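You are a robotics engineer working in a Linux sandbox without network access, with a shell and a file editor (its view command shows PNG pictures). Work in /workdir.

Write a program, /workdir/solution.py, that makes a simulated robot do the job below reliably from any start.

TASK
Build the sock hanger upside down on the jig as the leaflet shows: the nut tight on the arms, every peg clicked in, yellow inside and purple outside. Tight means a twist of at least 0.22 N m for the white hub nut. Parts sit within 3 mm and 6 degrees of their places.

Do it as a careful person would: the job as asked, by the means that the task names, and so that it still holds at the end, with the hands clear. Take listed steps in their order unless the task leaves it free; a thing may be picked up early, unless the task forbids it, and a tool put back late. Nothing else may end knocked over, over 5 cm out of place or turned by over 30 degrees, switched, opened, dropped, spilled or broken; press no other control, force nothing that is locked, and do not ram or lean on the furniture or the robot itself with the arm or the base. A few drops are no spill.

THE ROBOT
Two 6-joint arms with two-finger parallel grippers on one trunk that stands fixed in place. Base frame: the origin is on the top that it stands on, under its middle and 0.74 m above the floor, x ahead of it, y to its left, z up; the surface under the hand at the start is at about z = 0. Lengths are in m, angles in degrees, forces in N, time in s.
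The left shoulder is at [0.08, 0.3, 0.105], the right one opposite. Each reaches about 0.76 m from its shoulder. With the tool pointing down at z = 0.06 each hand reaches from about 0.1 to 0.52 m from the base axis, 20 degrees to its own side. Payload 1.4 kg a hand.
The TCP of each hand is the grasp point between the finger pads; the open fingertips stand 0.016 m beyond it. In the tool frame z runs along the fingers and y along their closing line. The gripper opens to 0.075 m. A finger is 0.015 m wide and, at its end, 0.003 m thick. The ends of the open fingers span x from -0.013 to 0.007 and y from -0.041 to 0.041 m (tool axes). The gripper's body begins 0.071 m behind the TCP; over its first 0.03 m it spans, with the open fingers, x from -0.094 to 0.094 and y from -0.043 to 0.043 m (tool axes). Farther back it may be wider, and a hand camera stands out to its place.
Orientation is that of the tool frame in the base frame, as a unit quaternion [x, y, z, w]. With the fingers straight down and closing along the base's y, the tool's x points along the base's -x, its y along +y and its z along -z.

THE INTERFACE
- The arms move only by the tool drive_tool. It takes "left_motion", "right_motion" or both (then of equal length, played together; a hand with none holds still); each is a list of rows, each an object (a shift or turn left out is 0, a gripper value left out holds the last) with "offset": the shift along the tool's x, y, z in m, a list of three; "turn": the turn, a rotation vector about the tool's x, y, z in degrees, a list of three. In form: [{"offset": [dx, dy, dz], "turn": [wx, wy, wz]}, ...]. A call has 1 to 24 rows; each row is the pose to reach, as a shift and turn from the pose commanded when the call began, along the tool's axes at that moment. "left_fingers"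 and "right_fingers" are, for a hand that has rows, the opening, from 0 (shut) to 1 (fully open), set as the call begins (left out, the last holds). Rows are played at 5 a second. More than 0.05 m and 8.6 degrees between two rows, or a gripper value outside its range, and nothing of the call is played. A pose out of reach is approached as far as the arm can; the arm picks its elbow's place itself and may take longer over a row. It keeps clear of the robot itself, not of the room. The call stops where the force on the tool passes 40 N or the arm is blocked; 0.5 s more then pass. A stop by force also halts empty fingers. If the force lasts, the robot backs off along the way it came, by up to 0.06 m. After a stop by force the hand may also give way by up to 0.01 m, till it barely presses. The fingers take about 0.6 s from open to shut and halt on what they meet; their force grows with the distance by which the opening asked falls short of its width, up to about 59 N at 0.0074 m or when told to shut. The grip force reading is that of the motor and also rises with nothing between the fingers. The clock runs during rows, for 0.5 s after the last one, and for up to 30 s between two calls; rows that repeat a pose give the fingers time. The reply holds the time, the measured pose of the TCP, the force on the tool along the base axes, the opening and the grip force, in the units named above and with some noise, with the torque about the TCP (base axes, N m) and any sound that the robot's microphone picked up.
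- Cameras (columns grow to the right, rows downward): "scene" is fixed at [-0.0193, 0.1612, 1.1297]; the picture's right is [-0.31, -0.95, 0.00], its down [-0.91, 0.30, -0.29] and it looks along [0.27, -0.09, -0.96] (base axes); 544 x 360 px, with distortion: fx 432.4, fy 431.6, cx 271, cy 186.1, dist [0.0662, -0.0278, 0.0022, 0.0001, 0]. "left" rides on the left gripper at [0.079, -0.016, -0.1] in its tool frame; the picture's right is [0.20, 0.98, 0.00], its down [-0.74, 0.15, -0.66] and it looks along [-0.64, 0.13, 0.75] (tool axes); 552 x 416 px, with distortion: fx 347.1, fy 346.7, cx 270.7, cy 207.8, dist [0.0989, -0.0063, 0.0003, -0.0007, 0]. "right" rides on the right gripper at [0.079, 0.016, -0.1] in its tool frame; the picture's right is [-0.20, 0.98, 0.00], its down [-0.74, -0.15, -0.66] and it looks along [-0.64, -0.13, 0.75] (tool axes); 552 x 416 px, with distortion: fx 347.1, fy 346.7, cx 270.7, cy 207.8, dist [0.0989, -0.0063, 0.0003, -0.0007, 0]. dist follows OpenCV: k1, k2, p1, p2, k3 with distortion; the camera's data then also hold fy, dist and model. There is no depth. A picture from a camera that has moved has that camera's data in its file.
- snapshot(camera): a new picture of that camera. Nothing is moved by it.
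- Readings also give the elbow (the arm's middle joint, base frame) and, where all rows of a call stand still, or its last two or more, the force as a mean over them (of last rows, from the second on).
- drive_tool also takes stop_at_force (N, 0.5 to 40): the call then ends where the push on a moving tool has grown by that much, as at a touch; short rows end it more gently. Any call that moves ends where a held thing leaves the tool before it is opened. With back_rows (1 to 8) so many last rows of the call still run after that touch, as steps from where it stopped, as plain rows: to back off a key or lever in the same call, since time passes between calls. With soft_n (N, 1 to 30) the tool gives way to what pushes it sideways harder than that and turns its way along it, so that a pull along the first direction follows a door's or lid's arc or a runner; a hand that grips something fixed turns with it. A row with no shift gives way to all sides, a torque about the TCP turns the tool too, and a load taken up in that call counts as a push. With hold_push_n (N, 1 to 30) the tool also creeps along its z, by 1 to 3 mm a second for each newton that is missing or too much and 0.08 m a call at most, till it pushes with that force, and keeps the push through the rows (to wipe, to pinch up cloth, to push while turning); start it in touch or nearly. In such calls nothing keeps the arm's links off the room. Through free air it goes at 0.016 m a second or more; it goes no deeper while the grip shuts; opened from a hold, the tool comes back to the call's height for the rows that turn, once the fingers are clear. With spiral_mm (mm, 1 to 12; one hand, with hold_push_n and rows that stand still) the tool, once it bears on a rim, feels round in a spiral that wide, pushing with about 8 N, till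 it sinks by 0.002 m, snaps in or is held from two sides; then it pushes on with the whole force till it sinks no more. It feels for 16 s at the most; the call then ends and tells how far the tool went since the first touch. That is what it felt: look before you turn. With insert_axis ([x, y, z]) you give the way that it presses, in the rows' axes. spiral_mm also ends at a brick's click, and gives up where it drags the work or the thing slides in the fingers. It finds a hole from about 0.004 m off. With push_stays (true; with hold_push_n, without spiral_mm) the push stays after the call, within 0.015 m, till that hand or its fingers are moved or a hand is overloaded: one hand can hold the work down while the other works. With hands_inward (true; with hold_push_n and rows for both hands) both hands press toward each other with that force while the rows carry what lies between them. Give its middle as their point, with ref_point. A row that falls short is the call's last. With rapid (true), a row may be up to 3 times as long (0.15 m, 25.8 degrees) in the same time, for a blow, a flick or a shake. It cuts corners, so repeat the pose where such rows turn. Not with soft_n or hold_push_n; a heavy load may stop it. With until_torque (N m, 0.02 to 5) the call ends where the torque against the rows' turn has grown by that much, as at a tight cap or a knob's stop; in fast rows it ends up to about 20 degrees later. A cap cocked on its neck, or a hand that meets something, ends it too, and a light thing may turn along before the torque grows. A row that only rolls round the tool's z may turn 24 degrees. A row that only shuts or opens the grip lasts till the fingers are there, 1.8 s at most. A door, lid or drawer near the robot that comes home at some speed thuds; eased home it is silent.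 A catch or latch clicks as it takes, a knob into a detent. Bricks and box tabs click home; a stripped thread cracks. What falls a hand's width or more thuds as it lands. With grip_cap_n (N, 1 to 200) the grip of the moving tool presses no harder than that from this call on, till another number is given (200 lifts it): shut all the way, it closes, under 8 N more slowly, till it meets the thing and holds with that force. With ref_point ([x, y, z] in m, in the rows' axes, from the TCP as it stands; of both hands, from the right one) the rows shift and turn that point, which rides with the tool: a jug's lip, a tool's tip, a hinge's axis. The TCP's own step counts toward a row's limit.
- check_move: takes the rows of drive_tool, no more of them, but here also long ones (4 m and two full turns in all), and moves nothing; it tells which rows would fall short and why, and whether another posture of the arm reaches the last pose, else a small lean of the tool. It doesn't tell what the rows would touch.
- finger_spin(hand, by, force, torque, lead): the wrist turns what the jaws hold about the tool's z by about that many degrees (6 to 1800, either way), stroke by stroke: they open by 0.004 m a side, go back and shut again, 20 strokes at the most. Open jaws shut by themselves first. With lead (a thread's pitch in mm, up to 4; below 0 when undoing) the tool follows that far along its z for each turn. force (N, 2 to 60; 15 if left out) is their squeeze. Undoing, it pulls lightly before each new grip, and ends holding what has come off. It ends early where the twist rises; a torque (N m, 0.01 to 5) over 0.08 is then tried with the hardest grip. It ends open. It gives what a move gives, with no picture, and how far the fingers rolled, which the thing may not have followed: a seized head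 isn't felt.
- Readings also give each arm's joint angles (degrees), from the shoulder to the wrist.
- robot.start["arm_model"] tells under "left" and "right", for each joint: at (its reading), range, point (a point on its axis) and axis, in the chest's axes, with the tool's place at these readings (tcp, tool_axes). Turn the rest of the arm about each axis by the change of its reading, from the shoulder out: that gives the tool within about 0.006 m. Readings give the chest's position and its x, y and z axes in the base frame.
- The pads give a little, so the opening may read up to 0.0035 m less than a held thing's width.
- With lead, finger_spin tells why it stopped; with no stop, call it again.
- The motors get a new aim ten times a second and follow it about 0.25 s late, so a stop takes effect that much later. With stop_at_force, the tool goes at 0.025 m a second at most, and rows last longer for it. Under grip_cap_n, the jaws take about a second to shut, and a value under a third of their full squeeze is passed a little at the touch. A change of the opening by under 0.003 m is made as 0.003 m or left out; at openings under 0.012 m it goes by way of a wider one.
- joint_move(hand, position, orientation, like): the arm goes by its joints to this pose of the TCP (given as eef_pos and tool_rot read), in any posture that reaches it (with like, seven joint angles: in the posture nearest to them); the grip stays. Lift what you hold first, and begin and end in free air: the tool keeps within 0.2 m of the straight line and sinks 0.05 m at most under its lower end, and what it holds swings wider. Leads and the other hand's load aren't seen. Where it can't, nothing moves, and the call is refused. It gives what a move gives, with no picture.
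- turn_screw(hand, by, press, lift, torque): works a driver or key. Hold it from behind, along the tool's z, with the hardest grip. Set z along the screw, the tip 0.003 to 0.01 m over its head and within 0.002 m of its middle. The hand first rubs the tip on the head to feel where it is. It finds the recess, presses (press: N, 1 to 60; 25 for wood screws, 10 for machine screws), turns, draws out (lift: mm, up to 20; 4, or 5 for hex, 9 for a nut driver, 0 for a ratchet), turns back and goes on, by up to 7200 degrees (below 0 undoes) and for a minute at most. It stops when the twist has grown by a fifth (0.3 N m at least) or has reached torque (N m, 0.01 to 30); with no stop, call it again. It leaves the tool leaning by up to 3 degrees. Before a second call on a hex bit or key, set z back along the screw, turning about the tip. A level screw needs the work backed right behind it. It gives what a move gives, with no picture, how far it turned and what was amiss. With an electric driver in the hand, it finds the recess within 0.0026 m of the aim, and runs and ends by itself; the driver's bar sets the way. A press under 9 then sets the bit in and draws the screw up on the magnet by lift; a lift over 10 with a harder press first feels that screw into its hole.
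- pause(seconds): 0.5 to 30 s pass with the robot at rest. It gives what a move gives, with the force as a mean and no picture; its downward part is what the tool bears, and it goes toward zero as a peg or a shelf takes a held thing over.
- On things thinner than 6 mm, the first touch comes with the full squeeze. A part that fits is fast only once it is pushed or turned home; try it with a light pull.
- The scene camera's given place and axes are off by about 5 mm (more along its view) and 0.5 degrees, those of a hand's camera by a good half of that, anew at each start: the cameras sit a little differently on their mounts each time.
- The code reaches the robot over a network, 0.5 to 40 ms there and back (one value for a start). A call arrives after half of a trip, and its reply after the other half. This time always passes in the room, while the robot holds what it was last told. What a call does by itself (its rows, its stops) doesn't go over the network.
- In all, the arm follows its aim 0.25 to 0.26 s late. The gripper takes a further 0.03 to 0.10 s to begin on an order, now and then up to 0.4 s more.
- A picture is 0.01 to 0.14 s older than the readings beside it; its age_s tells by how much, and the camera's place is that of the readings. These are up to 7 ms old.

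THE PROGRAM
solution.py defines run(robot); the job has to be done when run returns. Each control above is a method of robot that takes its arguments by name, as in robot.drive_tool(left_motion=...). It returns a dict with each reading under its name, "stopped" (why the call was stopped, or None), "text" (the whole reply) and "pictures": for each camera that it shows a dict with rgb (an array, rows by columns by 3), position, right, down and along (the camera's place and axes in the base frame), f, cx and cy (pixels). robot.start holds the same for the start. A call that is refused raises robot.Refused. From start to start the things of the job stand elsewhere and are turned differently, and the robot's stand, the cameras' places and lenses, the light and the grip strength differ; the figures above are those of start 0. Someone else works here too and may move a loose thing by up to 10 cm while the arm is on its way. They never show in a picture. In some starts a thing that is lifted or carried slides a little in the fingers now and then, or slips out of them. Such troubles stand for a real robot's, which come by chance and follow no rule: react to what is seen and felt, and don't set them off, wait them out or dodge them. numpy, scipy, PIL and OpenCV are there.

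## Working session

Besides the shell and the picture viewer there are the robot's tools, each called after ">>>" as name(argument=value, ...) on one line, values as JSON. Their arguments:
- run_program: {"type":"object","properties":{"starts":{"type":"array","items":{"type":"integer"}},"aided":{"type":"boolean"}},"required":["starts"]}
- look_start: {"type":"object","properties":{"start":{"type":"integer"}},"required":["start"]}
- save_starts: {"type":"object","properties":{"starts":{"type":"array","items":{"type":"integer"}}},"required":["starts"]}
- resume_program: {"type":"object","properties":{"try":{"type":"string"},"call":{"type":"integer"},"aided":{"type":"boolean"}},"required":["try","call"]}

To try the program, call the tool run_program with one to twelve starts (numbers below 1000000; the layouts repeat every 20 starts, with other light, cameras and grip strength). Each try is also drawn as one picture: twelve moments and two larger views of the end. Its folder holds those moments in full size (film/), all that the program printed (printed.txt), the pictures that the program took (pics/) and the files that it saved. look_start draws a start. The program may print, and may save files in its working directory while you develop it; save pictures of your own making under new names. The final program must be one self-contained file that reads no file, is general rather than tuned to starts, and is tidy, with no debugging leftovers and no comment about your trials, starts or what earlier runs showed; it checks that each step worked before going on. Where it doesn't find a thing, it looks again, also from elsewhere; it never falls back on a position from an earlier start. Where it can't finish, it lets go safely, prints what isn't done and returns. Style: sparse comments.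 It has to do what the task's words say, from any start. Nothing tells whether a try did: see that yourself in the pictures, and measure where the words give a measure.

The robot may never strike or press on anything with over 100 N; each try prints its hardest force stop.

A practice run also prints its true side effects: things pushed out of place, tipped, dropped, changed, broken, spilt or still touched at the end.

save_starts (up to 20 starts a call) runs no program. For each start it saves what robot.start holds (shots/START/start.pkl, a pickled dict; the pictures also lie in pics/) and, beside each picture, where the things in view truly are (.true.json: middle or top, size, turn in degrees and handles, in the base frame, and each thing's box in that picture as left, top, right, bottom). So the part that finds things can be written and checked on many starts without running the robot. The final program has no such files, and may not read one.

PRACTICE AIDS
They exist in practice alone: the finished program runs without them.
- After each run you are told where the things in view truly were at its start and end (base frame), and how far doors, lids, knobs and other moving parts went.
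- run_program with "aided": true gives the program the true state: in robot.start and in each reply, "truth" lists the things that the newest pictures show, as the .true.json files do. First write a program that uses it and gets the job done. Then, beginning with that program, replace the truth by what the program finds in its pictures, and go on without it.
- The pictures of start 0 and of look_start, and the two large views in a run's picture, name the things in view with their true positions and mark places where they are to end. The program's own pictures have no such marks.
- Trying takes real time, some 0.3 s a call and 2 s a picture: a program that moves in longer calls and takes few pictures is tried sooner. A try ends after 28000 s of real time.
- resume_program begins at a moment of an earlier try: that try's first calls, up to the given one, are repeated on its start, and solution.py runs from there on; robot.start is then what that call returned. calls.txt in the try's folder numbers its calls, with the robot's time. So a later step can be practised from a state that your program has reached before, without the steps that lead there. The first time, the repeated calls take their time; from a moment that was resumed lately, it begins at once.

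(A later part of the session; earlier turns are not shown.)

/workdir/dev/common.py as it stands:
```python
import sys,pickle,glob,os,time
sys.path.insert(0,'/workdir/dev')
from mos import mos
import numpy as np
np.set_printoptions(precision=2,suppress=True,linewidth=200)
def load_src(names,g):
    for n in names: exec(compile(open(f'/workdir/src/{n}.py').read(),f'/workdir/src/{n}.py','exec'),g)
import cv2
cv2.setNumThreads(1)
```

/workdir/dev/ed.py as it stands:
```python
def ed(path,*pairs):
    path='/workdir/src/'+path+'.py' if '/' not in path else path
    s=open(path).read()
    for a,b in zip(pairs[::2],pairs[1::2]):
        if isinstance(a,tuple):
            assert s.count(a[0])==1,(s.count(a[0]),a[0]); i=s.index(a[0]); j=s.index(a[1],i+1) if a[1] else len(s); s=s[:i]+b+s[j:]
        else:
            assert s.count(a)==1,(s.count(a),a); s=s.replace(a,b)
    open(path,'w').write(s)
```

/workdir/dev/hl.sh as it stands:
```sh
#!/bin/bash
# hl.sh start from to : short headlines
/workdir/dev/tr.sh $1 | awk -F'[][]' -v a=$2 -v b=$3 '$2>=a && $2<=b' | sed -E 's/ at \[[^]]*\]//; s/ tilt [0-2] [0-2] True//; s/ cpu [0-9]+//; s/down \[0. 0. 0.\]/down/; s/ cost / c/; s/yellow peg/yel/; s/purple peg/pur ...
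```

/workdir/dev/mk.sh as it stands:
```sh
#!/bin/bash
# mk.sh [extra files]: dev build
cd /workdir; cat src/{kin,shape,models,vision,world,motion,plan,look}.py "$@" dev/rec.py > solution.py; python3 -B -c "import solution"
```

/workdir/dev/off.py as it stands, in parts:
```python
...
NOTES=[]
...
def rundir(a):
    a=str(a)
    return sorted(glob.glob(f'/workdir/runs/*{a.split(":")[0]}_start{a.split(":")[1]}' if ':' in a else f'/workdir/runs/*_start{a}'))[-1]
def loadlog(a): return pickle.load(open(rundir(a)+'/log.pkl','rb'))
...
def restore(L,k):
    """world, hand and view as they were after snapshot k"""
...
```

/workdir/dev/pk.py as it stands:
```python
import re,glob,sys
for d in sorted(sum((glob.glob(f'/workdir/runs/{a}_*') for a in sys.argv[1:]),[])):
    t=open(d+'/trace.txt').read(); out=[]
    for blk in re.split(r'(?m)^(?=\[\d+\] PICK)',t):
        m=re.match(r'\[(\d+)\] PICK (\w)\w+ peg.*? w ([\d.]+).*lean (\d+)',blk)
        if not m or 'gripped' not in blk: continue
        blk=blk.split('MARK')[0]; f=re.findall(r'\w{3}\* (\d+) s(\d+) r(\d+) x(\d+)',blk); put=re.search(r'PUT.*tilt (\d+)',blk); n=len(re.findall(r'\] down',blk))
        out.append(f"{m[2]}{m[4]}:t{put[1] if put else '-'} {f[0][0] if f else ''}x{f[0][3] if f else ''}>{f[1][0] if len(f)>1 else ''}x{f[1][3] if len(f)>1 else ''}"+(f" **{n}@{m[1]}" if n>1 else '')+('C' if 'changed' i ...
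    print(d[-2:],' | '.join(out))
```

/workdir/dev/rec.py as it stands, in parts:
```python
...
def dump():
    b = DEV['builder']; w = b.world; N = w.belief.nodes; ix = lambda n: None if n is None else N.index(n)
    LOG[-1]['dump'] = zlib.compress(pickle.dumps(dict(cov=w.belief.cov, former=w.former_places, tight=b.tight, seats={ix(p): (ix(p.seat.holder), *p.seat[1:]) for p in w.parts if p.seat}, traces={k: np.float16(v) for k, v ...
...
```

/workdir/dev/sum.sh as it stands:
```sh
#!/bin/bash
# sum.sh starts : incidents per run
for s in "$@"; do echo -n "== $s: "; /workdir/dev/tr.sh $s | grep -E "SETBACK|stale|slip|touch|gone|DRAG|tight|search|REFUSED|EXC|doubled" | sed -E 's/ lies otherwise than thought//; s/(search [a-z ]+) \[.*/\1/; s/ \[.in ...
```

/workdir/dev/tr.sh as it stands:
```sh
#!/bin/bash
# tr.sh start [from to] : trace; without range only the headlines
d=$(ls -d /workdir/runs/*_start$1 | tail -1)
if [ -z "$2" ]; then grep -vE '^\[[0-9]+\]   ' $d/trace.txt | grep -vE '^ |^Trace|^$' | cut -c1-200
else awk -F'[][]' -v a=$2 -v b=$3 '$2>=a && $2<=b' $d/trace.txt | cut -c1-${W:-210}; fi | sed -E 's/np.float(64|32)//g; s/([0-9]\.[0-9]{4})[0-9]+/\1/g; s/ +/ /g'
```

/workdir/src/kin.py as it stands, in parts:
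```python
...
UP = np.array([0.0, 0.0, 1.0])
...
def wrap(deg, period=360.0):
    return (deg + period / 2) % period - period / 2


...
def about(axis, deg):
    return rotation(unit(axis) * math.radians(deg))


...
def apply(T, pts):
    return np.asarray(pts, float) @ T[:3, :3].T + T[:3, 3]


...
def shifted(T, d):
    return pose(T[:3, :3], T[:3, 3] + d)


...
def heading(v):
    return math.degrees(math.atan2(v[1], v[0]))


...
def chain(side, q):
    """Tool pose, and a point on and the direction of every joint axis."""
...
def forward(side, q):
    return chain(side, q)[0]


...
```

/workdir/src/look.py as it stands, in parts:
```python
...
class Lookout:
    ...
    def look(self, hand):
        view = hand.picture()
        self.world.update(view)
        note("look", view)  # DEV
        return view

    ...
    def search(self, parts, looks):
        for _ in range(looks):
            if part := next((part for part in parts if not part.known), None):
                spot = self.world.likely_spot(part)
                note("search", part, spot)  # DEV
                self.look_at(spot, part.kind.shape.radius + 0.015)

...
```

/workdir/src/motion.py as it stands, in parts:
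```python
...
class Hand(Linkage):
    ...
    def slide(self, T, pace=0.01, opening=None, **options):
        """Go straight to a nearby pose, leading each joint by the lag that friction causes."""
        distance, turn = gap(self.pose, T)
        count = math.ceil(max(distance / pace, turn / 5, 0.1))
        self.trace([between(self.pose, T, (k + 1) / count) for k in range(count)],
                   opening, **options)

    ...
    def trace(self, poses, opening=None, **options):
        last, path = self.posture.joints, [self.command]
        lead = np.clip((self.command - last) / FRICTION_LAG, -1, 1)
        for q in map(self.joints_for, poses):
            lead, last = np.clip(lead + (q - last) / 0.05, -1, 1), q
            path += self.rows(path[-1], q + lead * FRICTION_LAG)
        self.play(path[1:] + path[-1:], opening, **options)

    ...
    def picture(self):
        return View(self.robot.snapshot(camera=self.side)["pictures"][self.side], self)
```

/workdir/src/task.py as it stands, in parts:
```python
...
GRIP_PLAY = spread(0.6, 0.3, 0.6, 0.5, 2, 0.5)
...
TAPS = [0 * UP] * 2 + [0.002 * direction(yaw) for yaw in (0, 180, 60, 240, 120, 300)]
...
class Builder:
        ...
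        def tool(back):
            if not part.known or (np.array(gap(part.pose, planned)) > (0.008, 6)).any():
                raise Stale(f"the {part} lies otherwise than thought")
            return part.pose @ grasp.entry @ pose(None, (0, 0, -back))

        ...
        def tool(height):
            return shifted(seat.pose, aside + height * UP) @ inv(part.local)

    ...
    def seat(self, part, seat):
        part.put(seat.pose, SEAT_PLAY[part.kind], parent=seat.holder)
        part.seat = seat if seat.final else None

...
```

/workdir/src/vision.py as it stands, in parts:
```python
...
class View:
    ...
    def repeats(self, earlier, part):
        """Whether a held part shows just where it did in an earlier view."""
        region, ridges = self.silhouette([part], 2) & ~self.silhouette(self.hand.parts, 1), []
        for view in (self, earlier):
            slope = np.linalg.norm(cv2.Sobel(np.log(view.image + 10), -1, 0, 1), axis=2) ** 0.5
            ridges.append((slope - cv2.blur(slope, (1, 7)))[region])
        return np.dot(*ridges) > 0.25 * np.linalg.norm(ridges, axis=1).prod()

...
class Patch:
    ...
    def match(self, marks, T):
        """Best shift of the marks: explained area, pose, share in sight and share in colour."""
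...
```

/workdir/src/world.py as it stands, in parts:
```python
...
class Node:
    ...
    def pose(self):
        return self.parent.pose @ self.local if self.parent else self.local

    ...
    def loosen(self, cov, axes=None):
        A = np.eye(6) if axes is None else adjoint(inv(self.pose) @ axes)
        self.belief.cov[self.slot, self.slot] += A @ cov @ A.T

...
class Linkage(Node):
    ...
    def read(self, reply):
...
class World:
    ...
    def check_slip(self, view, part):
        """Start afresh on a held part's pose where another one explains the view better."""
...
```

```bash
cd /workdir/dev && cat > fs.py <<'E'
from off import *
import re
R=[]
for a in sys.argv[2:]:
    L=loadlog(a); t=open(rundir(a)+'/trace.txt').read()
    for blk in re.split(r'(?m)^(?=\[\d+\] PICK)',t):
        m=re.match(r'\[(\d+)\] PICK (\w)\w+ peg.*? w ([\d.]+).*lean (\d+)',blk)
        if not m or 'gripped' not in blk or 'slip' in blk: continue
        blk=blk.split('MARK')[0]; g=int(re.search(r'\[(\d+)\] gripped',blk)[1]); c=re.search(r'\[(\d+)\] click [\d.]+ 1',blk)
        if not c: continue
        ks=[k for k in range(g,int(c[1])) if 'state' in L[k]]; n=len(re.findall(r'\] down',blk))
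        w,h,v=restore(L,ks[-1]); true=h.load.local
        for i,k in enumerate(ks[:3]):
            for mode in ('true','own')[:1+(n>1)]:
                w,h,v=restore(L,k); p=h.load
                if mode=='true': p.local=true
                p.loosen(GRIP_PLAY/4,h.pose); tip=lambda T:apply(T,(0,0,-.0095)); e0=np.linalg.norm(tip(p.local)-tip(true))
                NOTES.clear(); w.check_slip(v,p); s=[x for x in NOTES if x[0]=='slip']
                R.append((a,k,i,mode,m[2],int(m[4]),round(e0*1e3,1),round(np.linalg.norm(tip(p.local)-tip(true))*1e3,1),s and (round(s[0][1],2),round(s[0][2],2))))
pickle.dump(R,open(sys.argv[1],'wb'))
E
(OMP_NUM_THREADS=1 python3 fs.py /tmp/fa.pkl 027:31 027:32 027:36 027:39 028:43 & OMP_NUM_THREADS=1 python3 fs.py /tmp/fb.pkl 028:48 028:50 028:53 028:54 028:55 028:58; wait); python3 - <<'E'
import pickle,numpy
R=pickle.load(open('/tmp/fa.pkl','rb'))+pickle.load(open('/tmp/fb.pkl','rb'))
print(sum(r[3]=='true' for r in R))
for r in R:
    if r[3]=='true' and r[8] or r[3]=='own' and (r[6]>2 or r[8]): print(*r[:8],*(r[8] or ()))
E
```

```text
393
027:36 595 0 true y 30 0.0 5.2 0.46 0.53
027:36 692 0 true y 30 0.0 4.7 0.56 0.64
027:36 692 0 own y 30 3.6 3.6
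027:36 695 1 own y 30 3.5 3.5
027:36 697 2 own y 30 3.5 3.5
028:43 664 0 own y 30 7.2 7.2
028:43 667 1 own y 30 7.1 0.4 0.41 0.61
028:43 669 2 own y 30 7.1 1.1 0.39 0.6
028:43 901 0 true y 30 0.0 5.4 0.46 0.54
028:43 901 0 own y 30 4.2 4.2
028:43 904 1 own y 30 4.0 4.0
028:43 906 2 own y 30 3.8 3.8
028:48 684 0 true y 30 0.0 10.0 0.49 0.56
028:48 684 0 own y 30 5.7 7.6 0.48 0.54
028:48 687 1 own y 30 5.7 0.9 0.35 0.6
028:48 689 2 own y 30 5.6 1.1 0.34 0.55
028:48 794 0 true y 20 0.0 1.1 0.44 0.51
028:48 997 0 true p 20 0.0 5.6 0.33 0.46
028:48 997 0 own p 20 0.1 5.5 0.33 0.45
028:48 1000 1 true p 20 0.0 3.4 0.37 0.48
028:48 1000 1 own p 20 0.0 6.0 0.37 0.5
028:48 1002 2 true p 20 0.0 6.3 0.37 0.51
028:48 1002 2 own p 20 0.0 6.3 0.37 0.5
028:53 566 0 true y 30 0.0 1.9 0.48 0.56
028:53 792 0 own p 20 5.1 10.0 0.37 0.49
028:53 796 1 own p 20 5.1 3.5 0.34 0.51
028:53 798 2 own p 20 5.1 5.3 0.38 0.45
028:54 692 0 own y 30 3.8 3.8
028:54 696 1 own y 30 3.7 3.7
028:54 698 2 own y 30 3.3 3.3
028:54 836 0 own p 30 4.1 4.1
028:54 839 1 own p 30 4.5 4.5
028:54 841 2 own p 30 4.5 4.5
028:55 674 0 true y 30 0.0 4.4 0.45 0.52
028:55 910 0 true p 20 0.0 7.7 0.42 0.48
028:55 915 2 true p 20 0.0 4.3 0.48 0.54
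```

```bash
cd /workdir/dev && cat > e_.py <<'E'
from ed import ed
ed('task','''        hand.slide(shifted(hand.pose, UP * rise), 0.005)
        self.look(hand)
''','''        hand.slide(shifted(hand.pose, UP * rise), 0.005)
        # A peg's outline is easily mistaken among the others, so it is measured over its seat.
        if not part.held_in:
            self.look(hand)
        elif (view := hand.picture()).repeats(part.held_in, part):
            part.held_in = view
''','''        for aside in TAPS @ about(UP, heading(hand.pose[:3, 0])).T:
            hand.slide(tool(seat.depth + 0.005), 0.005)
''','''        for tap, aside in enumerate(TAPS @ about(UP, heading(hand.pose[:3, 0])).T):
            hand.slide(tool(seat.depth + 0.005), 0.005)
            if tap % 3 == 2:
                part.held_in = None
''')
ed('world','stay.score + 0.06','stay.score + 0.09')
E
python3 e_.py; cd ..; dev/mk.sh src/task.py; dev/hl.sh 54 108 200
```

```text
[110] search hub [ 0.62 -0.21 0.01]
[114] search hub [ 0.56 -0.17 0.01]
[118] search hub [ 0.56 -0.2 0.01]
[121] search hub [ 0.58 -0.15 0.01]
[124] PICK hub [ 0.57 -0.18 0.03] right c9.08 w 0.0111 lean 35 36 to [0.37 0.13 0.1 ] tilt 55 55 False
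[127] stale the hub lies otherwise than thought
[127] PICK hub [ 0.57 -0.18 0.03] right c9.214 w 0.0111 lean 36 36 to [0.33 0.05 0.1 ] tilt 55 55 False
[135] stale the hub lies otherwise than thought
[135] PICK hub [ 0.57 -0.18 0.03] right c9.125 w 0.0111 lean 36 36 to [0.39 0.1 0.1 ] tilt 55 55 False
[149] gripped hub 0.0111 0.0111 ((0.0004), 0.0391)
[151] changed False
[151] PUT hub [ 0.57 -0.18 0.03] right c7.344 w 0.0111 lean 34 36 to [ 0.34 -0.01 0.1 ] tilt 56 55 False
[161] PICK hub [ 0.34 -0.01 0.1 ] left c2.999 w 0.0155 lean 30 30 to [0.39 0.05 0.07] tilt 55 0 True
[166] stale the hub lies otherwise than thought
[166] PICK hub [ 0.34 -0.02 0.1 ] left c3.067 w 0.0155 lean 30 30 to [0.39 0.05 0.07] tilt 55 0 True
[174] stale the hub lies otherwise than thought
[174] PICK hub [ 0.34 -0.02 0.1 ] left c3.078 w 0.0155 lean 30 30 to [0.39 0.05 0.07] tilt 55 0 True
[190] gripped hub 0.0144 0.0155 ((0.0010), 0.0984)
[192] changed False
[192] PUT hub [ 0.34 -0.02 0.11] left c1.367 w 0.0144 lean 30 30 to [0.39 0.05 0.07] tilt 55 0 True
```

>>> run_program(starts=[60,62,65,66,67,69])

```text
start 60: the program ran to its end; ended at 1958 s after 1208 calls; force stops 0; side effects: none; picture: runs/029_start60/film.png
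truly, at the start (base frame, m): hanger hub middle [0.376, -0.387, 0.029], turned 163.0 degrees; hanger arm middle [0.1, 0.109, 0.008], turned 26.0 degrees; hanger arm middle [0.329, 0.235, 0.008], turned 178.0 degrees; hanger arm middle [0.3, 0.304, 0.008], turned -22.0 degrees; hanger arm middle [0.316, 0.483, 0.008], turned 88.0 degrees; hanger arm middle [0.494, 0.342, 0.008], turned -86.0 degrees; hanger arm middle [0.172, 0.302, 0.008], turned 54.0 degrees; yellow hanger peg middle [0.227, -0.19, 0.037], turned -90.0 degrees; yellow hanger peg middle [0.275, -0.24, 0.037], turned -90.0 degrees; yellow hanger peg middle [0.227, -0.29, 0.037], turned -90.0 degrees; yellow hanger peg middle [0.275, -0.34, 0.037], turned -90.0 degrees; yellow hanger peg middle [0.323, -0.24, 0.037], turned -90.0 degrees; yellow hanger peg middle [0.323, -0.29, 0.037], turned -90.0 degrees; purple hanger peg middle [0.227, -0.24, 0.037], turned -90.0 degrees; purple hanger peg middle [0.227, -0.34, 0.037], turned -90.0 degrees; purple hanger peg middle [0.275, -0.19, 0.037], turned -90.0 degrees
truly, at the end (base frame, m): hanger hub middle [0.339, 0.05, 0.062], turned -90.0 degrees; hanger arm middle [0.34, 0.127, 0.078], turned 91.0 degrees; hanger arm middle [0.273, 0.089, 0.078], turned 150.0 degrees; hanger arm middle [0.34, -0.027, 0.078], turned -89.0 degrees; hanger arm middle [0.406, 0.012, 0.078], turned -29.0 degrees; hanger arm middle [0.273, 0.012, 0.078], turned -149.0 degrees; hanger arm middle [0.406, 0.089, 0.078], turned 30.0 degrees; white hub nut middle [0.339, 0.05, 0.096], turned 105.0 degrees; yellow hanger peg middle [0.34, 0.131, 0.106], turned -89.0 degrees; yellow hanger peg middle [0.27, 0.01, 0.106], turned -149.0 degrees; yellow hanger peg middle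 [0.27, 0.091, 0.106], turned -30.0 degrees; yellow hanger peg middle [0.409, 0.01, 0.106], turned -29.0 degrees; yellow hanger peg middle [0.409, 0.091, 0.106], turned -149.0 degrees; yellow hanger peg middle [0.34, -0.03, 0.106], turned -89.0 degrees; purple hanger peg middle [0.449, 0.114, 0.106], turned 32.0 degrees; purple hanger peg middle [0.23, 0.114, 0.107], turned -30.0 degrees
The sock hanger is built.
cpu 106

start 62: the program ran to its end; ended at 1760 s after 1109 calls; force stops 0; side effects: none; picture: runs/029_start62/film.png
truly, at the start (base frame, m): hanger hub middle [0.495, -0.245, 0.056], turned -90.0 degrees; hanger arm middle [0.245, 0.248, 0.008], turned 80.0 degrees; hanger arm middle [0.215, 0.014, 0.008], turned -140.0 degrees; hanger arm middle [0.438, 0.224, 0.008], turned 135.0 degrees; hanger arm middle [0.353, 0.213, 0.008], turned 80.0 degrees; hanger arm middle [0.443, 0.415, 0.008], turned 16.0 degrees; hanger arm middle [0.573, 0.316, 0.008], turned -111.0 degrees; white hub nut middle [0.459, -0.44, 0.011], turned 70.0 degrees; yellow hanger peg middle [0.277, -0.24, 0.037], turned -90.0 degrees; yellow hanger peg middle [0.325, -0.29, 0.037], turned -90.0 degrees; yellow hanger peg middle [0.277, -0.34, 0.037], turned -90.0 degrees; yellow hanger peg middle [0.325, -0.39, 0.037], turned -90.0 degrees; yellow hanger peg middle [0.373, -0.29, 0.037], turned -90.0 degrees; yellow hanger peg middle [0.373, -0.34, 0.037], turned -90.0 degrees; purple hanger peg middle [0.277, -0.29, 0.037], turned -90.0 degrees; purple hanger peg middle [0.277, -0.39, 0.037], turned -90.0 degrees
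truly, at the end (base frame, m): hanger hub middle [0.39, -0.001, 0.062], turned -90.0 degrees; hanger arm middle [0.457, 0.038, 0.078], turned 30.0 degrees; hanger arm middle [0.39, -0.077, 0.078], turned -89.0 degrees; hanger arm middle [0.324, 0.038, 0.078], turned 150.0 degrees; hanger arm middle [0.391, 0.076, 0.078], turned 89.0 degrees; hanger arm middle [0.457, -0.038, 0.078], turned -30.0 degrees; hanger arm middle [0.324, -0.039, 0.078], turned -150.0 degrees; white hub nut middle [0.39, -0.001, 0.096], turned 130.0 degrees; yellow hanger peg middle [0.321, -0.04, 0.107], turned -150.0 degrees; yellow hanger peg middle [0.459, -0.04, 0.106], turned -29.0 degrees; yellow hanger peg middle [0.39, -0.08, 0.106], turned -89.0 degrees; yellow hanger peg middle [0.46, 0.04, 0.106], turned 30.0 degrees; yellow hanger peg middle [0.391, 0.079, 0.106], turned -91.0 degrees; yellow hanger peg middle [0.321, 0.039, 0.106], turned -30.0 degrees; purple hanger peg middle [0.392, 0.125, 0.106], turned -92.0 degrees; purple hanger peg middle [0.282, -0.063, 0.107], turned 30.0 degrees
The sock hanger is built.
cpu 82

start 65: the program ran to its end; ended at 1826 s after 1159 calls; force stops 0; side effects: none; picture: runs/029_start65/film.png
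truly, at the start (base frame, m): hanger hub middle [0.395, -0.145, 0.056], turned -90.0 degrees; hanger arm middle [0.134, 0.287, 0.008], turned -96.0 degrees; hanger arm middle [0.105, 0.43, 0.008], turned 164.0 degrees; hanger arm middle [0.456, 0.228, 0.008], turned 80.0 degrees; hanger arm middle [0.492, 0.422, 0.008], turned -166.0 degrees; hanger arm middle [0.39, 0.458, 0.008], turned -94.0 degrees; white hub nut middle [0.439, -0.283, 0.011], turned 136.0 degrees; yellow hanger peg middle [0.177, -0.14, 0.037], turned -90.0 degrees; yellow hanger peg middle [0.225, -0.19, 0.037], turned -90.0 degrees; yellow hanger peg middle [0.177, -0.24, 0.037], turned -90.0 degrees; yellow hanger peg middle [0.225, -0.29, 0.037], turned -90.0 degrees; yellow hanger peg middle [0.273, -0.19, 0.037], turned -90.0 degrees; yellow hanger peg middle [0.273, -0.24, 0.037], turned -90.0 degrees; purple hanger peg middle [0.177, -0.19, 0.037], turned -90.0 degrees; purple hanger peg middle [0.177, -0.29, 0.037], turned -90.0 degrees; purple hanger peg middle [0.225, -0.14, 0.037], turned -90.0 degrees
truly, at the end (base frame, m): hanger hub middle [0.291, 0.101, 0.062], turned -90.0 degrees; hanger arm middle [0.356, 0.139, 0.078], turned 31.0 degrees; hanger arm middle [0.29, 0.024, 0.078], turned -90.0 degrees; hanger arm middle [0.357, 0.063, 0.078], turned -28.0 degrees; hanger arm middle [0.224, 0.062, 0.078], turned -149.0 degrees; hanger arm middle [0.225, 0.139, 0.078], turned 149.0 degrees; hanger arm middle [0.291, 0.177, 0.078], turned 89.0 degrees; white hub nut middle [0.291, 0.101, 0.096], turned -178.0 degrees; yellow hanger peg middle [0.291, 0.18, 0.106], turned -91.0 degrees; yellow hanger peg middle [0.359, 0.141, 0.107], turned 30.0 degrees; yellow hanger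 peg middle [0.221, 0.06, 0.106], turned -149.0 degrees; yellow hanger peg middle [0.222, 0.141, 0.106], turned -31.0 degrees; yellow hanger peg middle [0.29, 0.021, 0.106], turned -89.0 degrees; yellow hanger peg middle [0.36, 0.062, 0.106], turned -28.0 degrees; purple hanger peg middle [0.399, 0.164, 0.106], turned 31.0 degrees; purple hanger peg middle [0.4, 0.04, 0.106], turned -29.0 degrees
The sock hanger is built.
cpu 121

start 66: the program ran to its end; ended at 2231 s after 1390 calls; force stops 0; side effects: none; picture: runs/029_start66/film.png
truly, at the start (base frame, m): hanger hub middle [0.184, -0.183, 0.041], turned 32.0 degrees; hanger arm middle [0.276, 0.284, 0.008], turned 27.0 degrees; hanger arm middle [0.624, 0.404, 0.008], turned -35.0 degrees; hanger arm middle [0.328, 0.415, 0.008], turned 124.0 degrees; hanger arm middle [0.534, 0.553, 0.008], turned 26.0 degrees; hanger arm middle [0.678, 0.3, 0.008], turned -154.0 degrees; hanger arm middle [0.773, 0.269, 0.008], turned -128.0 degrees; white hub nut middle [0.213, -0.233, 0.011], turned -131.0 degrees; yellow hanger peg middle [0.203, 0.094, 0.037], turned -135.0 degrees; yellow hanger peg middle [0.202, 0.025, 0.037], turned -135.0 degrees; yellow hanger peg middle [0.132, 0.023, 0.037], turned -135.0 degrees; yellow hanger peg middle [0.131, -0.046, 0.037], turned -135.0 degrees; yellow hanger peg middle [0.235, -0.009, 0.037], turned -135.0 degrees; yellow hanger peg middle [0.2, -0.045, 0.037], turned -135.0 degrees; purple hanger peg middle [0.168, 0.059, 0.037], turned -135.0 degrees; purple hanger peg middle [0.097, -0.012, 0.037], turned -135.0 degrees
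truly, at the end (base frame, m): hanger hub middle [0.453, 0.184, 0.062], turned 45.0 degrees; hanger arm middle [0.398, 0.13, 0.078], turned -135.0 degrees; hanger arm middle [0.527, 0.165, 0.078], turned -14.0 degrees; hanger arm middle [0.433, 0.258, 0.078], turned 106.0 degrees; hanger arm middle [0.507, 0.238, 0.078], turned 45.0 degrees; hanger arm middle [0.379, 0.204, 0.078], turned 165.0 degrees; hanger arm middle [0.474, 0.111, 0.078], turned -74.0 degrees; white hub nut middle [0.453, 0.184, 0.096], turned -87.0 degrees; yellow hanger peg middle [0.432, 0.261, 0.106], turned -75.0 degrees; yellow hanger peg middle [0.396, 0.127, 0.106], turned -135.0 degrees; yellow hanger peg middle [0.375, 0.205, 0.106], turned -15.0 degrees; yellow hanger peg middle [0.53, 0.164, 0.106], turned -15.0 degrees; yellow hanger peg middle [0.475, 0.107, 0.106], turned -74.0 degrees; yellow hanger peg middle [0.509, 0.24, 0.106], turned -136.0 degrees; purple hanger peg middle [0.364, 0.095, 0.107], turned -135.0 degrees; purple hanger peg middle [0.331, 0.216, 0.106], turned -15.0 degrees
The sock hanger is built.
cpu 144

start 67: the program ran to its end; ended at 1831 s after 1155 calls; force stops 0; side effects: none; picture: runs/029_start67/film.png
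truly, at the start (base frame, m): hanger hub middle [0.524, -0.078, 0.041], turned -130.0 degrees; hanger arm middle [0.191, 0.523, 0.008], turned 95.0 degrees; hanger arm middle [0.319, 0.293, 0.008], turned 23.0 degrees; hanger arm middle [0.242, 0.44, 0.008], turned -75.0 degrees; hanger arm middle [0.389, 0.437, 0.008], turned -82.0 degrees; hanger arm middle [0.482, 0.346, 0.008], turned 0.0 degrees; white hub nut middle [0.528, -0.29, 0.011], turned -3.0 degrees; yellow hanger peg middle [0.227, -0.14, 0.037], turned -90.0 degrees; yellow hanger peg middle [0.275, -0.19, 0.037], turned -90.0 degrees; yellow hanger peg middle [0.227, -0.24, 0.037], turned -90.0 degrees; yellow hanger peg middle [0.275, -0.29, 0.037], turned -90.0 degrees; yellow hanger peg middle [0.323, -0.19, 0.037], turned -90.0 degrees; yellow hanger peg middle [0.323, -0.24, 0.037], turned -90.0 degrees; purple hanger peg middle [0.227, -0.19, 0.037], turned -90.0 degrees; purple hanger peg middle [0.227, -0.29, 0.037], turned -90.0 degrees; purple hanger peg middle [0.275, -0.14, 0.037], turned -90.0 degrees
truly, at the end (base frame, m): hanger hub middle [0.34, 0.1, 0.062], turned -90.0 degrees; hanger arm middle [0.34, 0.023, 0.078], turned -90.0 degrees; hanger arm middle [0.406, 0.139, 0.078], turned 31.0 degrees; hanger arm middle [0.273, 0.138, 0.078], turned 151.0 degrees; hanger arm middle [0.341, 0.176, 0.078], turned 90.0 degrees; hanger arm middle [0.272, 0.062, 0.078], turned -151.0 degrees; hanger arm middle [0.406, 0.062, 0.078], turned -29.0 degrees; white hub nut middle [0.34, 0.1, 0.096], turned 52.0 degrees; yellow hanger peg middle [0.341, 0.18, 0.106], turned -91.0 degrees; yellow hanger peg middle [0.409, 0.14, 0.106], turned 30.0 degrees; yellow hanger peg middle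 [0.27, 0.061, 0.106], turned -150.0 degrees; yellow hanger peg middle [0.34, 0.02, 0.106], turned -89.0 degrees; yellow hanger peg middle [0.27, 0.14, 0.106], turned -29.0 degrees; yellow hanger peg middle [0.409, 0.06, 0.106], turned -29.0 degrees; purple hanger peg middle [0.449, 0.164, 0.106], turned 31.0 degrees; purple hanger peg middle [0.229, 0.038, 0.106], turned -150.0 degrees
The sock hanger is built.
cpu 109

start 69: the program ran to its end; ended at 2266 s after 1387 calls; force stops 0; side effects: none; picture: runs/029_start69/film.png
truly, at the start (base frame, m): hanger hub middle [0.183, -0.238, 0.041], turned 47.0 degrees; hanger arm middle [0.533, 0.587, 0.008], turned 167.0 degrees; hanger arm middle [0.643, 0.494, 0.008], turned -110.0 degrees; hanger arm middle [0.622, 0.308, 0.008], turned 139.0 degrees; hanger arm middle [0.335, 0.501, 0.008], turned 108.0 degrees; hanger arm middle [0.725, 0.23, 0.008], turned -141.0 degrees; hanger arm middle [0.782, 0.352, 0.008], turned 55.0 degrees; white hub nut middle [0.086, -0.146, 0.011], turned -43.0 degrees; yellow hanger peg middle [0.203, 0.094, 0.037], turned -135.0 degrees; yellow hanger peg middle [0.202, 0.025, 0.037], turned -135.0 degrees; yellow hanger peg middle [0.132, 0.023, 0.037], turned -135.0 degrees; yellow hanger peg middle [0.131, -0.046, 0.037], turned -135.0 degrees; yellow hanger peg middle [0.235, -0.009, 0.037], turned -135.0 degrees; yellow hanger peg middle [0.2, -0.045, 0.037], turned -135.0 degrees; purple hanger peg middle [0.168, 0.059, 0.037], turned -135.0 degrees; purple hanger peg middle [0.097, -0.012, 0.037], turned -135.0 degrees
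truly, at the end (base frame, m): hanger hub middle [0.452, 0.183, 0.062], turned -135.0 degrees; hanger arm middle [0.398, 0.129, 0.078], turned -134.0 degrees; hanger arm middle [0.505, 0.238, 0.078], turned 46.0 degrees; hanger arm middle [0.378, 0.202, 0.078], turned 166.0 degrees; hanger arm middle [0.432, 0.257, 0.078], turned 106.0 degrees; hanger arm middle [0.473, 0.109, 0.078], turned -74.0 degrees; hanger arm middle [0.527, 0.163, 0.078], turned -14.0 degrees; white hub nut middle [0.452, 0.183, 0.096], turned -63.0 degrees; yellow hanger peg middle [0.396, 0.127, 0.106], turned -134.0 degrees; yellow hanger peg middle [0.374, 0.203, 0.106], turned -14.0 degrees; yellow hanger peg middle [0.53, 0.163, 0.106], turned -17.0 degrees; yellow hanger peg middle [0.474, 0.106, 0.106], turned -74.0 degrees; yellow hanger peg middle [0.508, 0.24, 0.106], turned -134.0 degrees; purple hanger peg middle [0.364, 0.094, 0.107], turned -134.0 degrees; purple hanger peg middle [0.33, 0.214, 0.106], turned -13.0 degrees; purple hanger peg middle [0.487, 0.062, 0.106], turned -75.0 degrees
The sock hanger is built.
cpu 152
```

```bash
cd /workdir; cp -r src src_029; dev/sum.sh 60 62 65 66 67 69; for s in 31 32 36 39 43 48 50 53 54 55 58 60 62 65 66 67 69; do echo "$s $(dev/tr.sh $s | grep torques | tail -1 | sed 's/.*torques//; s/0\././g') n=$(dev/tr.sh $s | grep -c torques)"; done; for s in 43 48 58 65; do dev/tr.sh $s | grep swung | sed -E 's/.*swung//; s/([0-9]\.[0-9])[0-9]+/\1/g' | tr '\n' ';'; echo; done; ls runs/029_start60/film | head -30 | tr '\n' ' '; python3 dev/pk.py 029 | grep -o '[^|]*\*\*[^|]*'
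```

```text
== 60: [114] gone purple peg 0.1369;[120] stale the hub;[360] search nut;[363] search nut;[529] tight 0.0151; swung x17
== 62: [118] stale the hub;[367] gone nut 0.0;[368] stale the nut;[368] search nut;[372] search nut;[375] search nut;[562] tight 0.0149;[589] touch -0.0010; swung x10
== 65: [118] stale the hub;[151] search arm;[157] search arm;[160] search arm;[227] search arm;[231] search arm;[235] search arm;[267] search arm;[606] tight 0.0156; swung x9
== 66: [145] stale the hub;[153] stale the hub;[187] search arm;[229] DRAG False;[233] SETBACK the arm can't be reached;[233] DRAG False;[237] SETBACK the arm can't be reached;[325] DRAG False;[329] SETBACK the arm can't be reached;[345] SETBACK the grip on the arm failed;[345] search arm;[349] search arm;[352] search arm;[356] DRAG (array([0. , 0.06, 0. ]), (15.4524));[365] search arm;[398] DRAG (array([-0.14, 0.14, 0. ]), (5.9806));[408] search arm;[412] DRAG (array([-0.19, 0.05, 0. ]), (-0.1715));[426] stale the arm;[434] stale the arm;[504] search arm;[533] search arm;[845] tight 0.0148; swung x13
== 67: [110] search hub;[123] stale the hub;[142] slip 0.1374 0.537 ((0.0076), 1.6071);[597] tight 0.0146; swung x14
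== 69: [208] search arm;[212] search arm;[216] search arm;[219] DRAG False;[222] SETBACK the arm can't be reached;[222] search arm;[225] search arm;[228] search arm;[231] DRAG False;[234] SETBACK the arm can't be reached;[234] DRAG False;[238] SETBACK the arm can't be reached;[391] DRAG False;[395] SETBACK the arm can't be reached;[423] DRAG None;[427] SETBACK the arm can't be reached;[427] DRAG None;[431] SETBACK the arm can't be reached;[431] DRAG (array([-0.14, 0.14, 0. ]), (6.6400));[442] search arm;[446] search arm;[449] DRAG (array([-0.14, 0.14, 0. ]), (10.4196));[460] DRAG (array([-0.19, -0.05, 0. ]), (-1.6038));[496] search arm;[529] DRAG None;[533] SETBACK the arm can't be reached;[533] DRAG (array([-0.08, 0.08, 0. ]), (9.6755));[542] search arm;[564] stale the arm has slid in the fingers;[863] tight 0.0149; swung x11
31  [ . .26 .35 .37 .36 .4 .29 .22 .13 -.03 .08 .4 .18 .23 .35 .42 .45 .65 .56] n=1
32  [. .03 .27 .43 .35 .43 .48 .51 .56] n=1
36  [. .18 .29 .39 .45 .49 .73] n=1
39  [. .15 .2 .36 .43 .53 .53] n=1
43  [. .15 .12 .11 .15 .24 .36 .55 .44 .54 .57] n=1
48  [. .3 .3 .31 .34 .39 .64 .75] n=1
50  [. .22 .09 .06 .13 .17 .26 .35 .41 .49 .57 .6 ] n=1
53  [. .04 .21 .2 .26 .27 .38 .38 .47 .49 .55 .56] n=1
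54  [. .03 .07 .16 .15 .02 .17 .29 .37 .34 .47 .5 .51] n=1
55  [. .2 .24 .1 .07 .1 .2 .27 .45 .41 .45 .46 .39 .41 .32 .24 .07 .08 .36 .53 .52] n=1
58  [. .15 .27 .36 .41 .49 .53 .5 ] n=1
60  [. .05 .32 .37 .4 .44 .55 .64] n=1
62  [. .18 .33 .38 .43 .53 .56] n=1
65  [. .29 .32 .17 .17 .29 .31 .36 .48 .44 .54 .62] n=1
66  [. .04 .26 .29 .45 .39 .49 .53 .55] n=1
67  [. .1 .09 .08 .09 .18 .17 .28 .37 .47 .5 .52] n=1
69  [. .08 .36 .45 .47 .75] n=1
 -1.6 0.0; -1.2 1.9; 2.6 2.3; -1.2 -0.0; 0.3 0.0; 0.9 -0.0; -2.2 -0.1; -1.1 1.9; 0.9 1.9; -1.4 2.0; -0.7 0.3;
 -1.2 -0.1; 1.3 -0.3; -1.0 -0.2; 0.5 -0.2; 3.0 -0.2; -0.2 -0.6; 1.2 -0.7; 0.9 -0.6; -1.3 -0.8; -1.1 -0.8; 0.5 -0.7;
 2.6 -0.6; 0.6 -2.1; 2.8 -2.3; 1.7 -2.4; 1.4 -2.1; 1.3 -1.7; 1.4 -2.0; 0.9 -2.0; 1.2 -2.1; 2.9 -2.0; 1.4 -1.9; 1.1 -2.0; 1.4 0.0;
 0.9 -1.1; 1.0 -1.2; 2.2 -1.2; 0.6 -1.7; -0.6 -1.6; -1.0 -1.6; 0.2 -1.6; 1.0 -1.6; 1.2 -0.0;
00_0s.png 01_48s.png 02_118s.png 03_190s.png 04_306s.png 05_482s.png 06_670s.png 07_875s.png 08_1078s.png 09_1327s.png 10_1647s.png 11_1958s.png  p50:t0 63x2>62x2 **2@825 
62 y20:t0 72x15>73x2 **3@562C 
 p30:t0 58x1>61x0 **2@769 
 p20:t0 65x5>65x1 **2@969
 p30:t0 60x1>59x1 **2@1083 
```

```bash
cd /workdir/dev && cat > tq.py <<'E'
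from off import *
import re
np.set_printoptions(precision=2,suppress=True,linewidth=200)
for a in sys.argv[1:]:
    L=loadlog(a); t=open(rundir(a)+'/trace.txt').read(); m=re.search(r'\[(\d+)\] torques \[(.*?)\]',t); k1=int(m[1]); n=len(m[2].split())
    print(a,re.findall(r'\] stroke (\d+ \w+ \w+ [\d.]{6})',t)[-4:])
    s='left' if 'left_motion' in L[k1]['kw'] else 'right'; y0=None
    for k in range(k1-n+1,k1+3):
        r=L[k]['r']; q=np.delete(r[s+'_joint angles'],2); T=forward(s,q); y=heading(T[:3,1]); y0=y if y0 is None else y0
        tool,pts,ax=chain(s,q); F=np.array(r.get(s+'_mean force',r[s+'_ft_force'])); M=np.array(r[s+'_moment']); tau=np.array([a_@(M+np.cross(tool[:3,3]-p,F)) for p,a_ in zip(pts,ax)])
        print(k,'cmd %.1f yaw %.1f'%(wrap(y0-heading(forward(s,L[k]['cmd'])[:3,1])),wrap(y0-y)),'lag',(L[k]['cmd']-q)[[0,4,5]],'F',F.round(1),'M',M,'tau',tau[[0,4,5]],r[s+'_gripper_width'],r.get('heard') or '')
E
python3 tq.py 028:55 028:58 027:36; grep -n "def push" -A28 ../src/motion.py
```

```text
028:55 ['165 False False 0.0159', '165 False False 0.0150', '165 False True 0.0147', '165 True True 0.0149']
596 cmd 0.0 yaw 0.0 lag [ 0.01  0.06 -0.03] F [ 0.7 -0.6  0.3] M [ 0.01 -0.01  0.03] tau [-0.01 -0.01  0.07] 0.0333 
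597 cmd 3.1 yaw 2.1 lag [ 0.05  0.06 -0.97] F [ 0.  -0.5  0.5] M [-0.03  0.    0.2 ] tau [-0.06 -0.1   0.21] 0.0333 
598 cmd 6.1 yaw 4.5 lag [ 0.09  0.06 -1.58] F [-2.7  0.1  0.3] M [-0.03 -0.06  0.24] tau [ 0.27 -0.22  0.15] 0.0333 
599 cmd 8.9 yaw 8.1 lag [-0.04  0.13 -0.81] F [ 2.5 -1.6  1.5] M [0.04 0.   0.1 ] tau [-0.16  0.    0.23] 0.0333 
600 cmd 12.0 yaw 11.2 lag [ 0.18  0.19 -0.6 ] F [ 1.6 -0.7  2.7] M [0.06 0.11 0.07] tau [-0.2  -0.02  0.13] 0.0333 
601 cmd 15.0 yaw 13.8 lag [ 0.11  0.01 -1.08] F [-0.3  1.2  0.9] M [-0.08  0.06  0.1 ] tau [-0.37  0.03  0.06] 0.0333 
602 cmd 18.1 yaw 16.3 lag [ 0.2   0.12 -1.56] F [-0.9 -0.7  0.4] M [0.11 0.04 0.2 ] tau [ 0.18 -0.11  0.18] 0.0333 
603 cmd 21.1 yaw 18.8 lag [ 0.15  0.   -2.13] F [-0.7  0.8 -0.3] M [0.06 0.04 0.27] tau [-0.35  0.11  0.21] 0.0333 
604 cmd 23.6 yaw 20.6 lag [ 0.2  -0.09 -2.83] F [ 0.1 -1.4  2.5] M [0.11 0.11 0.45] tau [-0.08 -0.18  0.48] 0.0333 
605 cmd 24.9 yaw 21.7 lag [ 0.23 -0.   -3.04] F [ 0.6 -1.5  2. ] M [0.22 0.2  0.41] tau [-0.11 -0.09  0.44] 0.0333 
606 cmd 26.6 yaw 23.1 lag [ 0.26 -0.14 -3.22] F [-1.7  0.8  0. ] M [0.1  0.12 0.45] tau [-0.33  0.02  0.36] 0.0333 
607 cmd 27.9 yaw 24.2 lag [ 0.29 -0.16 -3.43] F [-1.4  0.4  0.1] M [ 0.01 -0.01  0.46] tau [-0.29 -0.02  0.41] 0.0333 
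608 cmd 29.2 yaw 25.9 lag [ 0.31 -0.08 -2.97] F [-3.9  2.1  0.5] M [0.02 0.02 0.39] tau [-0.19 -0.03  0.22] 0.0333 
609 cmd 30.9 yaw 27.7 lag [ 0.35 -0.15 -2.87] F [-0.9  0.7  1.3] M [0.06 0.07 0.41] tau [-0.42  0.04  0.35] 0.0333 
610 cmd 32.5 yaw 30.2 lag [ 0.39 -0.11 -1.94] F [ 0.4 -0.7  2. ] M [0.08 0.1  0.32] tau [-0.2  -0.06  0.34] 0.0329 
611 cmd 34.7 yaw 32.4 lag [ 0.34 -0.34 -1.99] F [ 1.4 -0.7  1.6] M [0.06 0.09 0.24] tau [-0.33  0.03  0.28] 0.0329 
612 cmd 37.5 yaw 36.6 lag [ 0.31 -0.43 -0.55] F [1.5 0.9 1.7] M [0.07 0.04 0.07] tau [-0.62  0.28  0.05] 0.0315 
613 cmd 40.5 yaw 39.4 lag [ 0.29 -0.57 -0.77] F [ 0.2  1.5 -0.3] M [0.01 0.05 0.08] tau [-0.54  0.23  0.02] 0.0315 
614 cmd 43.5 yaw 40.8 lag [ 0.37 -0.63 -2.28] F [-0.3 -0.3  1.8] M [0.15 0.1  0.36] tau [-0.22  0.02  0.35] 0.0315 
615 cmd 45.4 yaw 41.4 lag [ 0.42 -0.78 -3.55] F [ 2.3 -1.9  2.8] M [0.23 0.08 0.53] tau [-0.46  0.11  0.6 ] 0.0315 
616 cmd 46.4 yaw 42.1 lag [ 0.45 -0.81 -3.82] F [ 0.7 -1.2  1.1] M [0.17 0.05 0.52] tau [-0.32  0.06  0.55] 0.0315 
617 cmd 43.3 yaw 41.9 lag [ 0.27 -0.51 -1.1 ] F [1.7 0.5 1.1] M [0.12 0.13 0.18] tau [-0.66  0.26  0.16] 0.0315 
618 cmd 43.3 yaw 42.4 lag [ 0.27 -0.21 -0.6 ] F [ 1.2 -0.1  1. ] M [ 0.05 -0.08  0.08] tau [-0.29  0.17  0.09] 0.0455 
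028:58 ['130 False False 0.0164', '130 False False 0.0158', '130 False True 0.0151', '130 True True 0.0151']
655 cmd -0.2 yaw 0.0 lag [ 0.02  0.01 -0.16] F [-0.5 -0.4  0.2] M [-0.01 -0.01 -0.04] tau [ 0.02 -0.01  0.06] 0.0334 
656 cmd 2.7 yaw 1.7 lag [0.03 0.34 1.04] F [2.2 0.4 2.3] M [ 0.06 -0.03  0.15] tau [-0.4   0.14 -0.25] 0.0334 
657 cmd 5.7 yaw 3.9 lag [0.1  0.54 1.93] F [2.1 0.3 3.9] M [-0.09  0.18  0.27] tau [-0.27  0.05 -0.27] 0.0334 
658 cmd 8.2 yaw 6.0 lag [0.16 0.81 2.4 ] F [2.9 0.5 2.4] M [-0.11  0.22  0.36] tau [-0.37  0.12 -0.38] 0.0334 
659 cmd 10.2 yaw 7.4 lag [0.   0.49 2.84] F [2.6 0.2 1.4] M [-0.03  0.13  0.41] tau [-0.31  0.13 -0.45] 0.0334 
660 cmd 11.8 yaw 8.6 lag [0.05 0.61 3.32] F [1.2 0.1 0.7] M [-0.01  0.13  0.49] tau [ 0.16 -0.05 -0.47] 0.0333 
661 cmd 12.8 yaw 9.4 lag [-0.02  0.64  3.44] F [1.9 0.1 1.4] M [0.   0.14 0.53] tau [-0.01  0.   -0.53] 0.0333 
662 cmd 13.8 yaw 10.8 lag [0.   0.45 3.09] F [ 1.1 -0.4  2.4] M [-0.07  0.15  0.5 ] tau [ 0.06 -0.   -0.46] 0.0333 
663 cmd 10.9 yaw 10.4 lag [-0.08 -0.03  0.43] F [0.9 1.7 1.9] M [-0.11  0.17  0.05] tau [ 0.26 -0.17 -0.04] 0.0333 
664 cmd 10.9 yaw 10.5 lag [-0.18 -0.03  0.23] F [-1.4 -1.4  0. ] M [ 0.04 -0.04  0.03] tau [ 0.05 -0.01  0.03] 0.0463 
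027:36 ['150 False False 0.0160', '150 False False 0.0152', '150 False True 0.0149', '150 True True 0.0150']
570 cmd 0.0 yaw 0.0 lag [-0.03 -0.1  -0.04] F [ 1.  -0.6  1.3] M [0.01 0.01 0.01] tau [0.01 0.02 0.05] 0.0333 
571 cmd 3.1 yaw 2.0 lag [-0.17 -0.3  -1.27] F [ 1.2 -0.7  1.8] M [-0.02  0.1   0.18] tau [-0.14 -0.04  0.21] 0.0333 
572 cmd 6.1 yaw 4.2 lag [-0.12 -0.4  -2.05] F [ 2.  -1.7  2.9] M [0.11 0.25 0.29] tau [-0.04 -0.06  0.3 ] 0.0333 
573 cmd 8.4 yaw 5.9 lag [-0.18 -0.59 -2.79] F [ 1.9 -1.9  2.8] M [0.14 0.25 0.39] tau [-0.06 -0.06  0.39] 0.0333 
574 cmd 10.2 yaw 7.3 lag [-0.13 -0.51 -3.02] F [ 0.5 -0.9  1.5] M [0.1  0.14 0.45] tau [-0.23 -0.01  0.41] 0.0333 
575 cmd 11.5 yaw 8.0 lag [-0.08 -0.5  -3.63] F [-0.1 -1.7  1.7] M [-0.09 -0.06  0.49] tau [ 0.08 -0.24  0.55] 0.0333 
576 cmd 12.5 yaw 9.0 lag [ 0.2  -0.16 -3.45] F [ 1.8 -4.   4.9] M [0.14 0.12 0.73] tau [ 0.3  -0.26  0.82] 0.0333 
577 cmd 8.2 yaw 8.0 lag [-0.01  0.06 -0.28] F [-1.2  1.3  0.6] M [-0.13 -0.1   0.  ] tau [-0.24  0.04 -0.03] 0.0333 
578 cmd 8.2 yaw 8.1 lag [-0.01  0.06 -0.18] F [-0.8  0.6 -0.6] M [ 0.   -0.04  0.01] tau [-0.07  0.04 -0.02] 0.0462 
306:    def push(self, poses, point, forces, shake=False, **options):
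307-        """Go through the poses, or stay at one, pressing straight down with each force in turn."""
308-        path, point = [self.command], apply(inv(self.pose), point)
309-        for k, T in enumerate(np.broadcast_to(poses, (len(forces), 4, 4))):
310-            q = self.joints_for(T) + shake * SHAKE[min(k, len(SHAKE) - 1)]
311-            path += self.rows(path[-1], q + self.strain(q, apply(T, point), -forces[k] * UP))
312-        self.play(path[1:], **options)
313-
314-    def settle(self, T, tolerance=0.0006):
315-        """Shake the joints about a pose, ever less, so that friction leaves them in the middle."""
316-        for attempt in range(4):
317-            q = self.joints_for(T)
318-            if attempt:
319-                self.command = q + np.clip((self.posture.joints - q) / 2, -0.3, 0.3)
320-            self.play(self.rows(self.command, q) + list(q + SHAKE * (1 + attempt / 5)))
321-            note("settle", (T - self.pose)[:3, 3] * 1000)  # DEV
322-            if np.linalg.norm((T - self.pose)[:3, 3] * (1, 1, 0.15)) < tolerance:
323-                break
324-
325-    def sees(self, T, pts):
326-        """Which points the camera would have in view, past the hand and its load, from T."""
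327-        pts, eye = apply(inv(T), pts), self.camera.local[:3, 3]
328-        x, y, z = apply(inv(self.camera.local), pts).T
329-        shown = (abs(x) < 0.7 * z) & (abs(y) < 0.53 * z)
330-        for thing in filter(None, (*self.parts, self.load)):
331-            back = inv(thing.local)
332-            shown &= ~thing.kind.shape.blocks(apply(back, eye), apply(back, pts))
333-        return shown
334-
```

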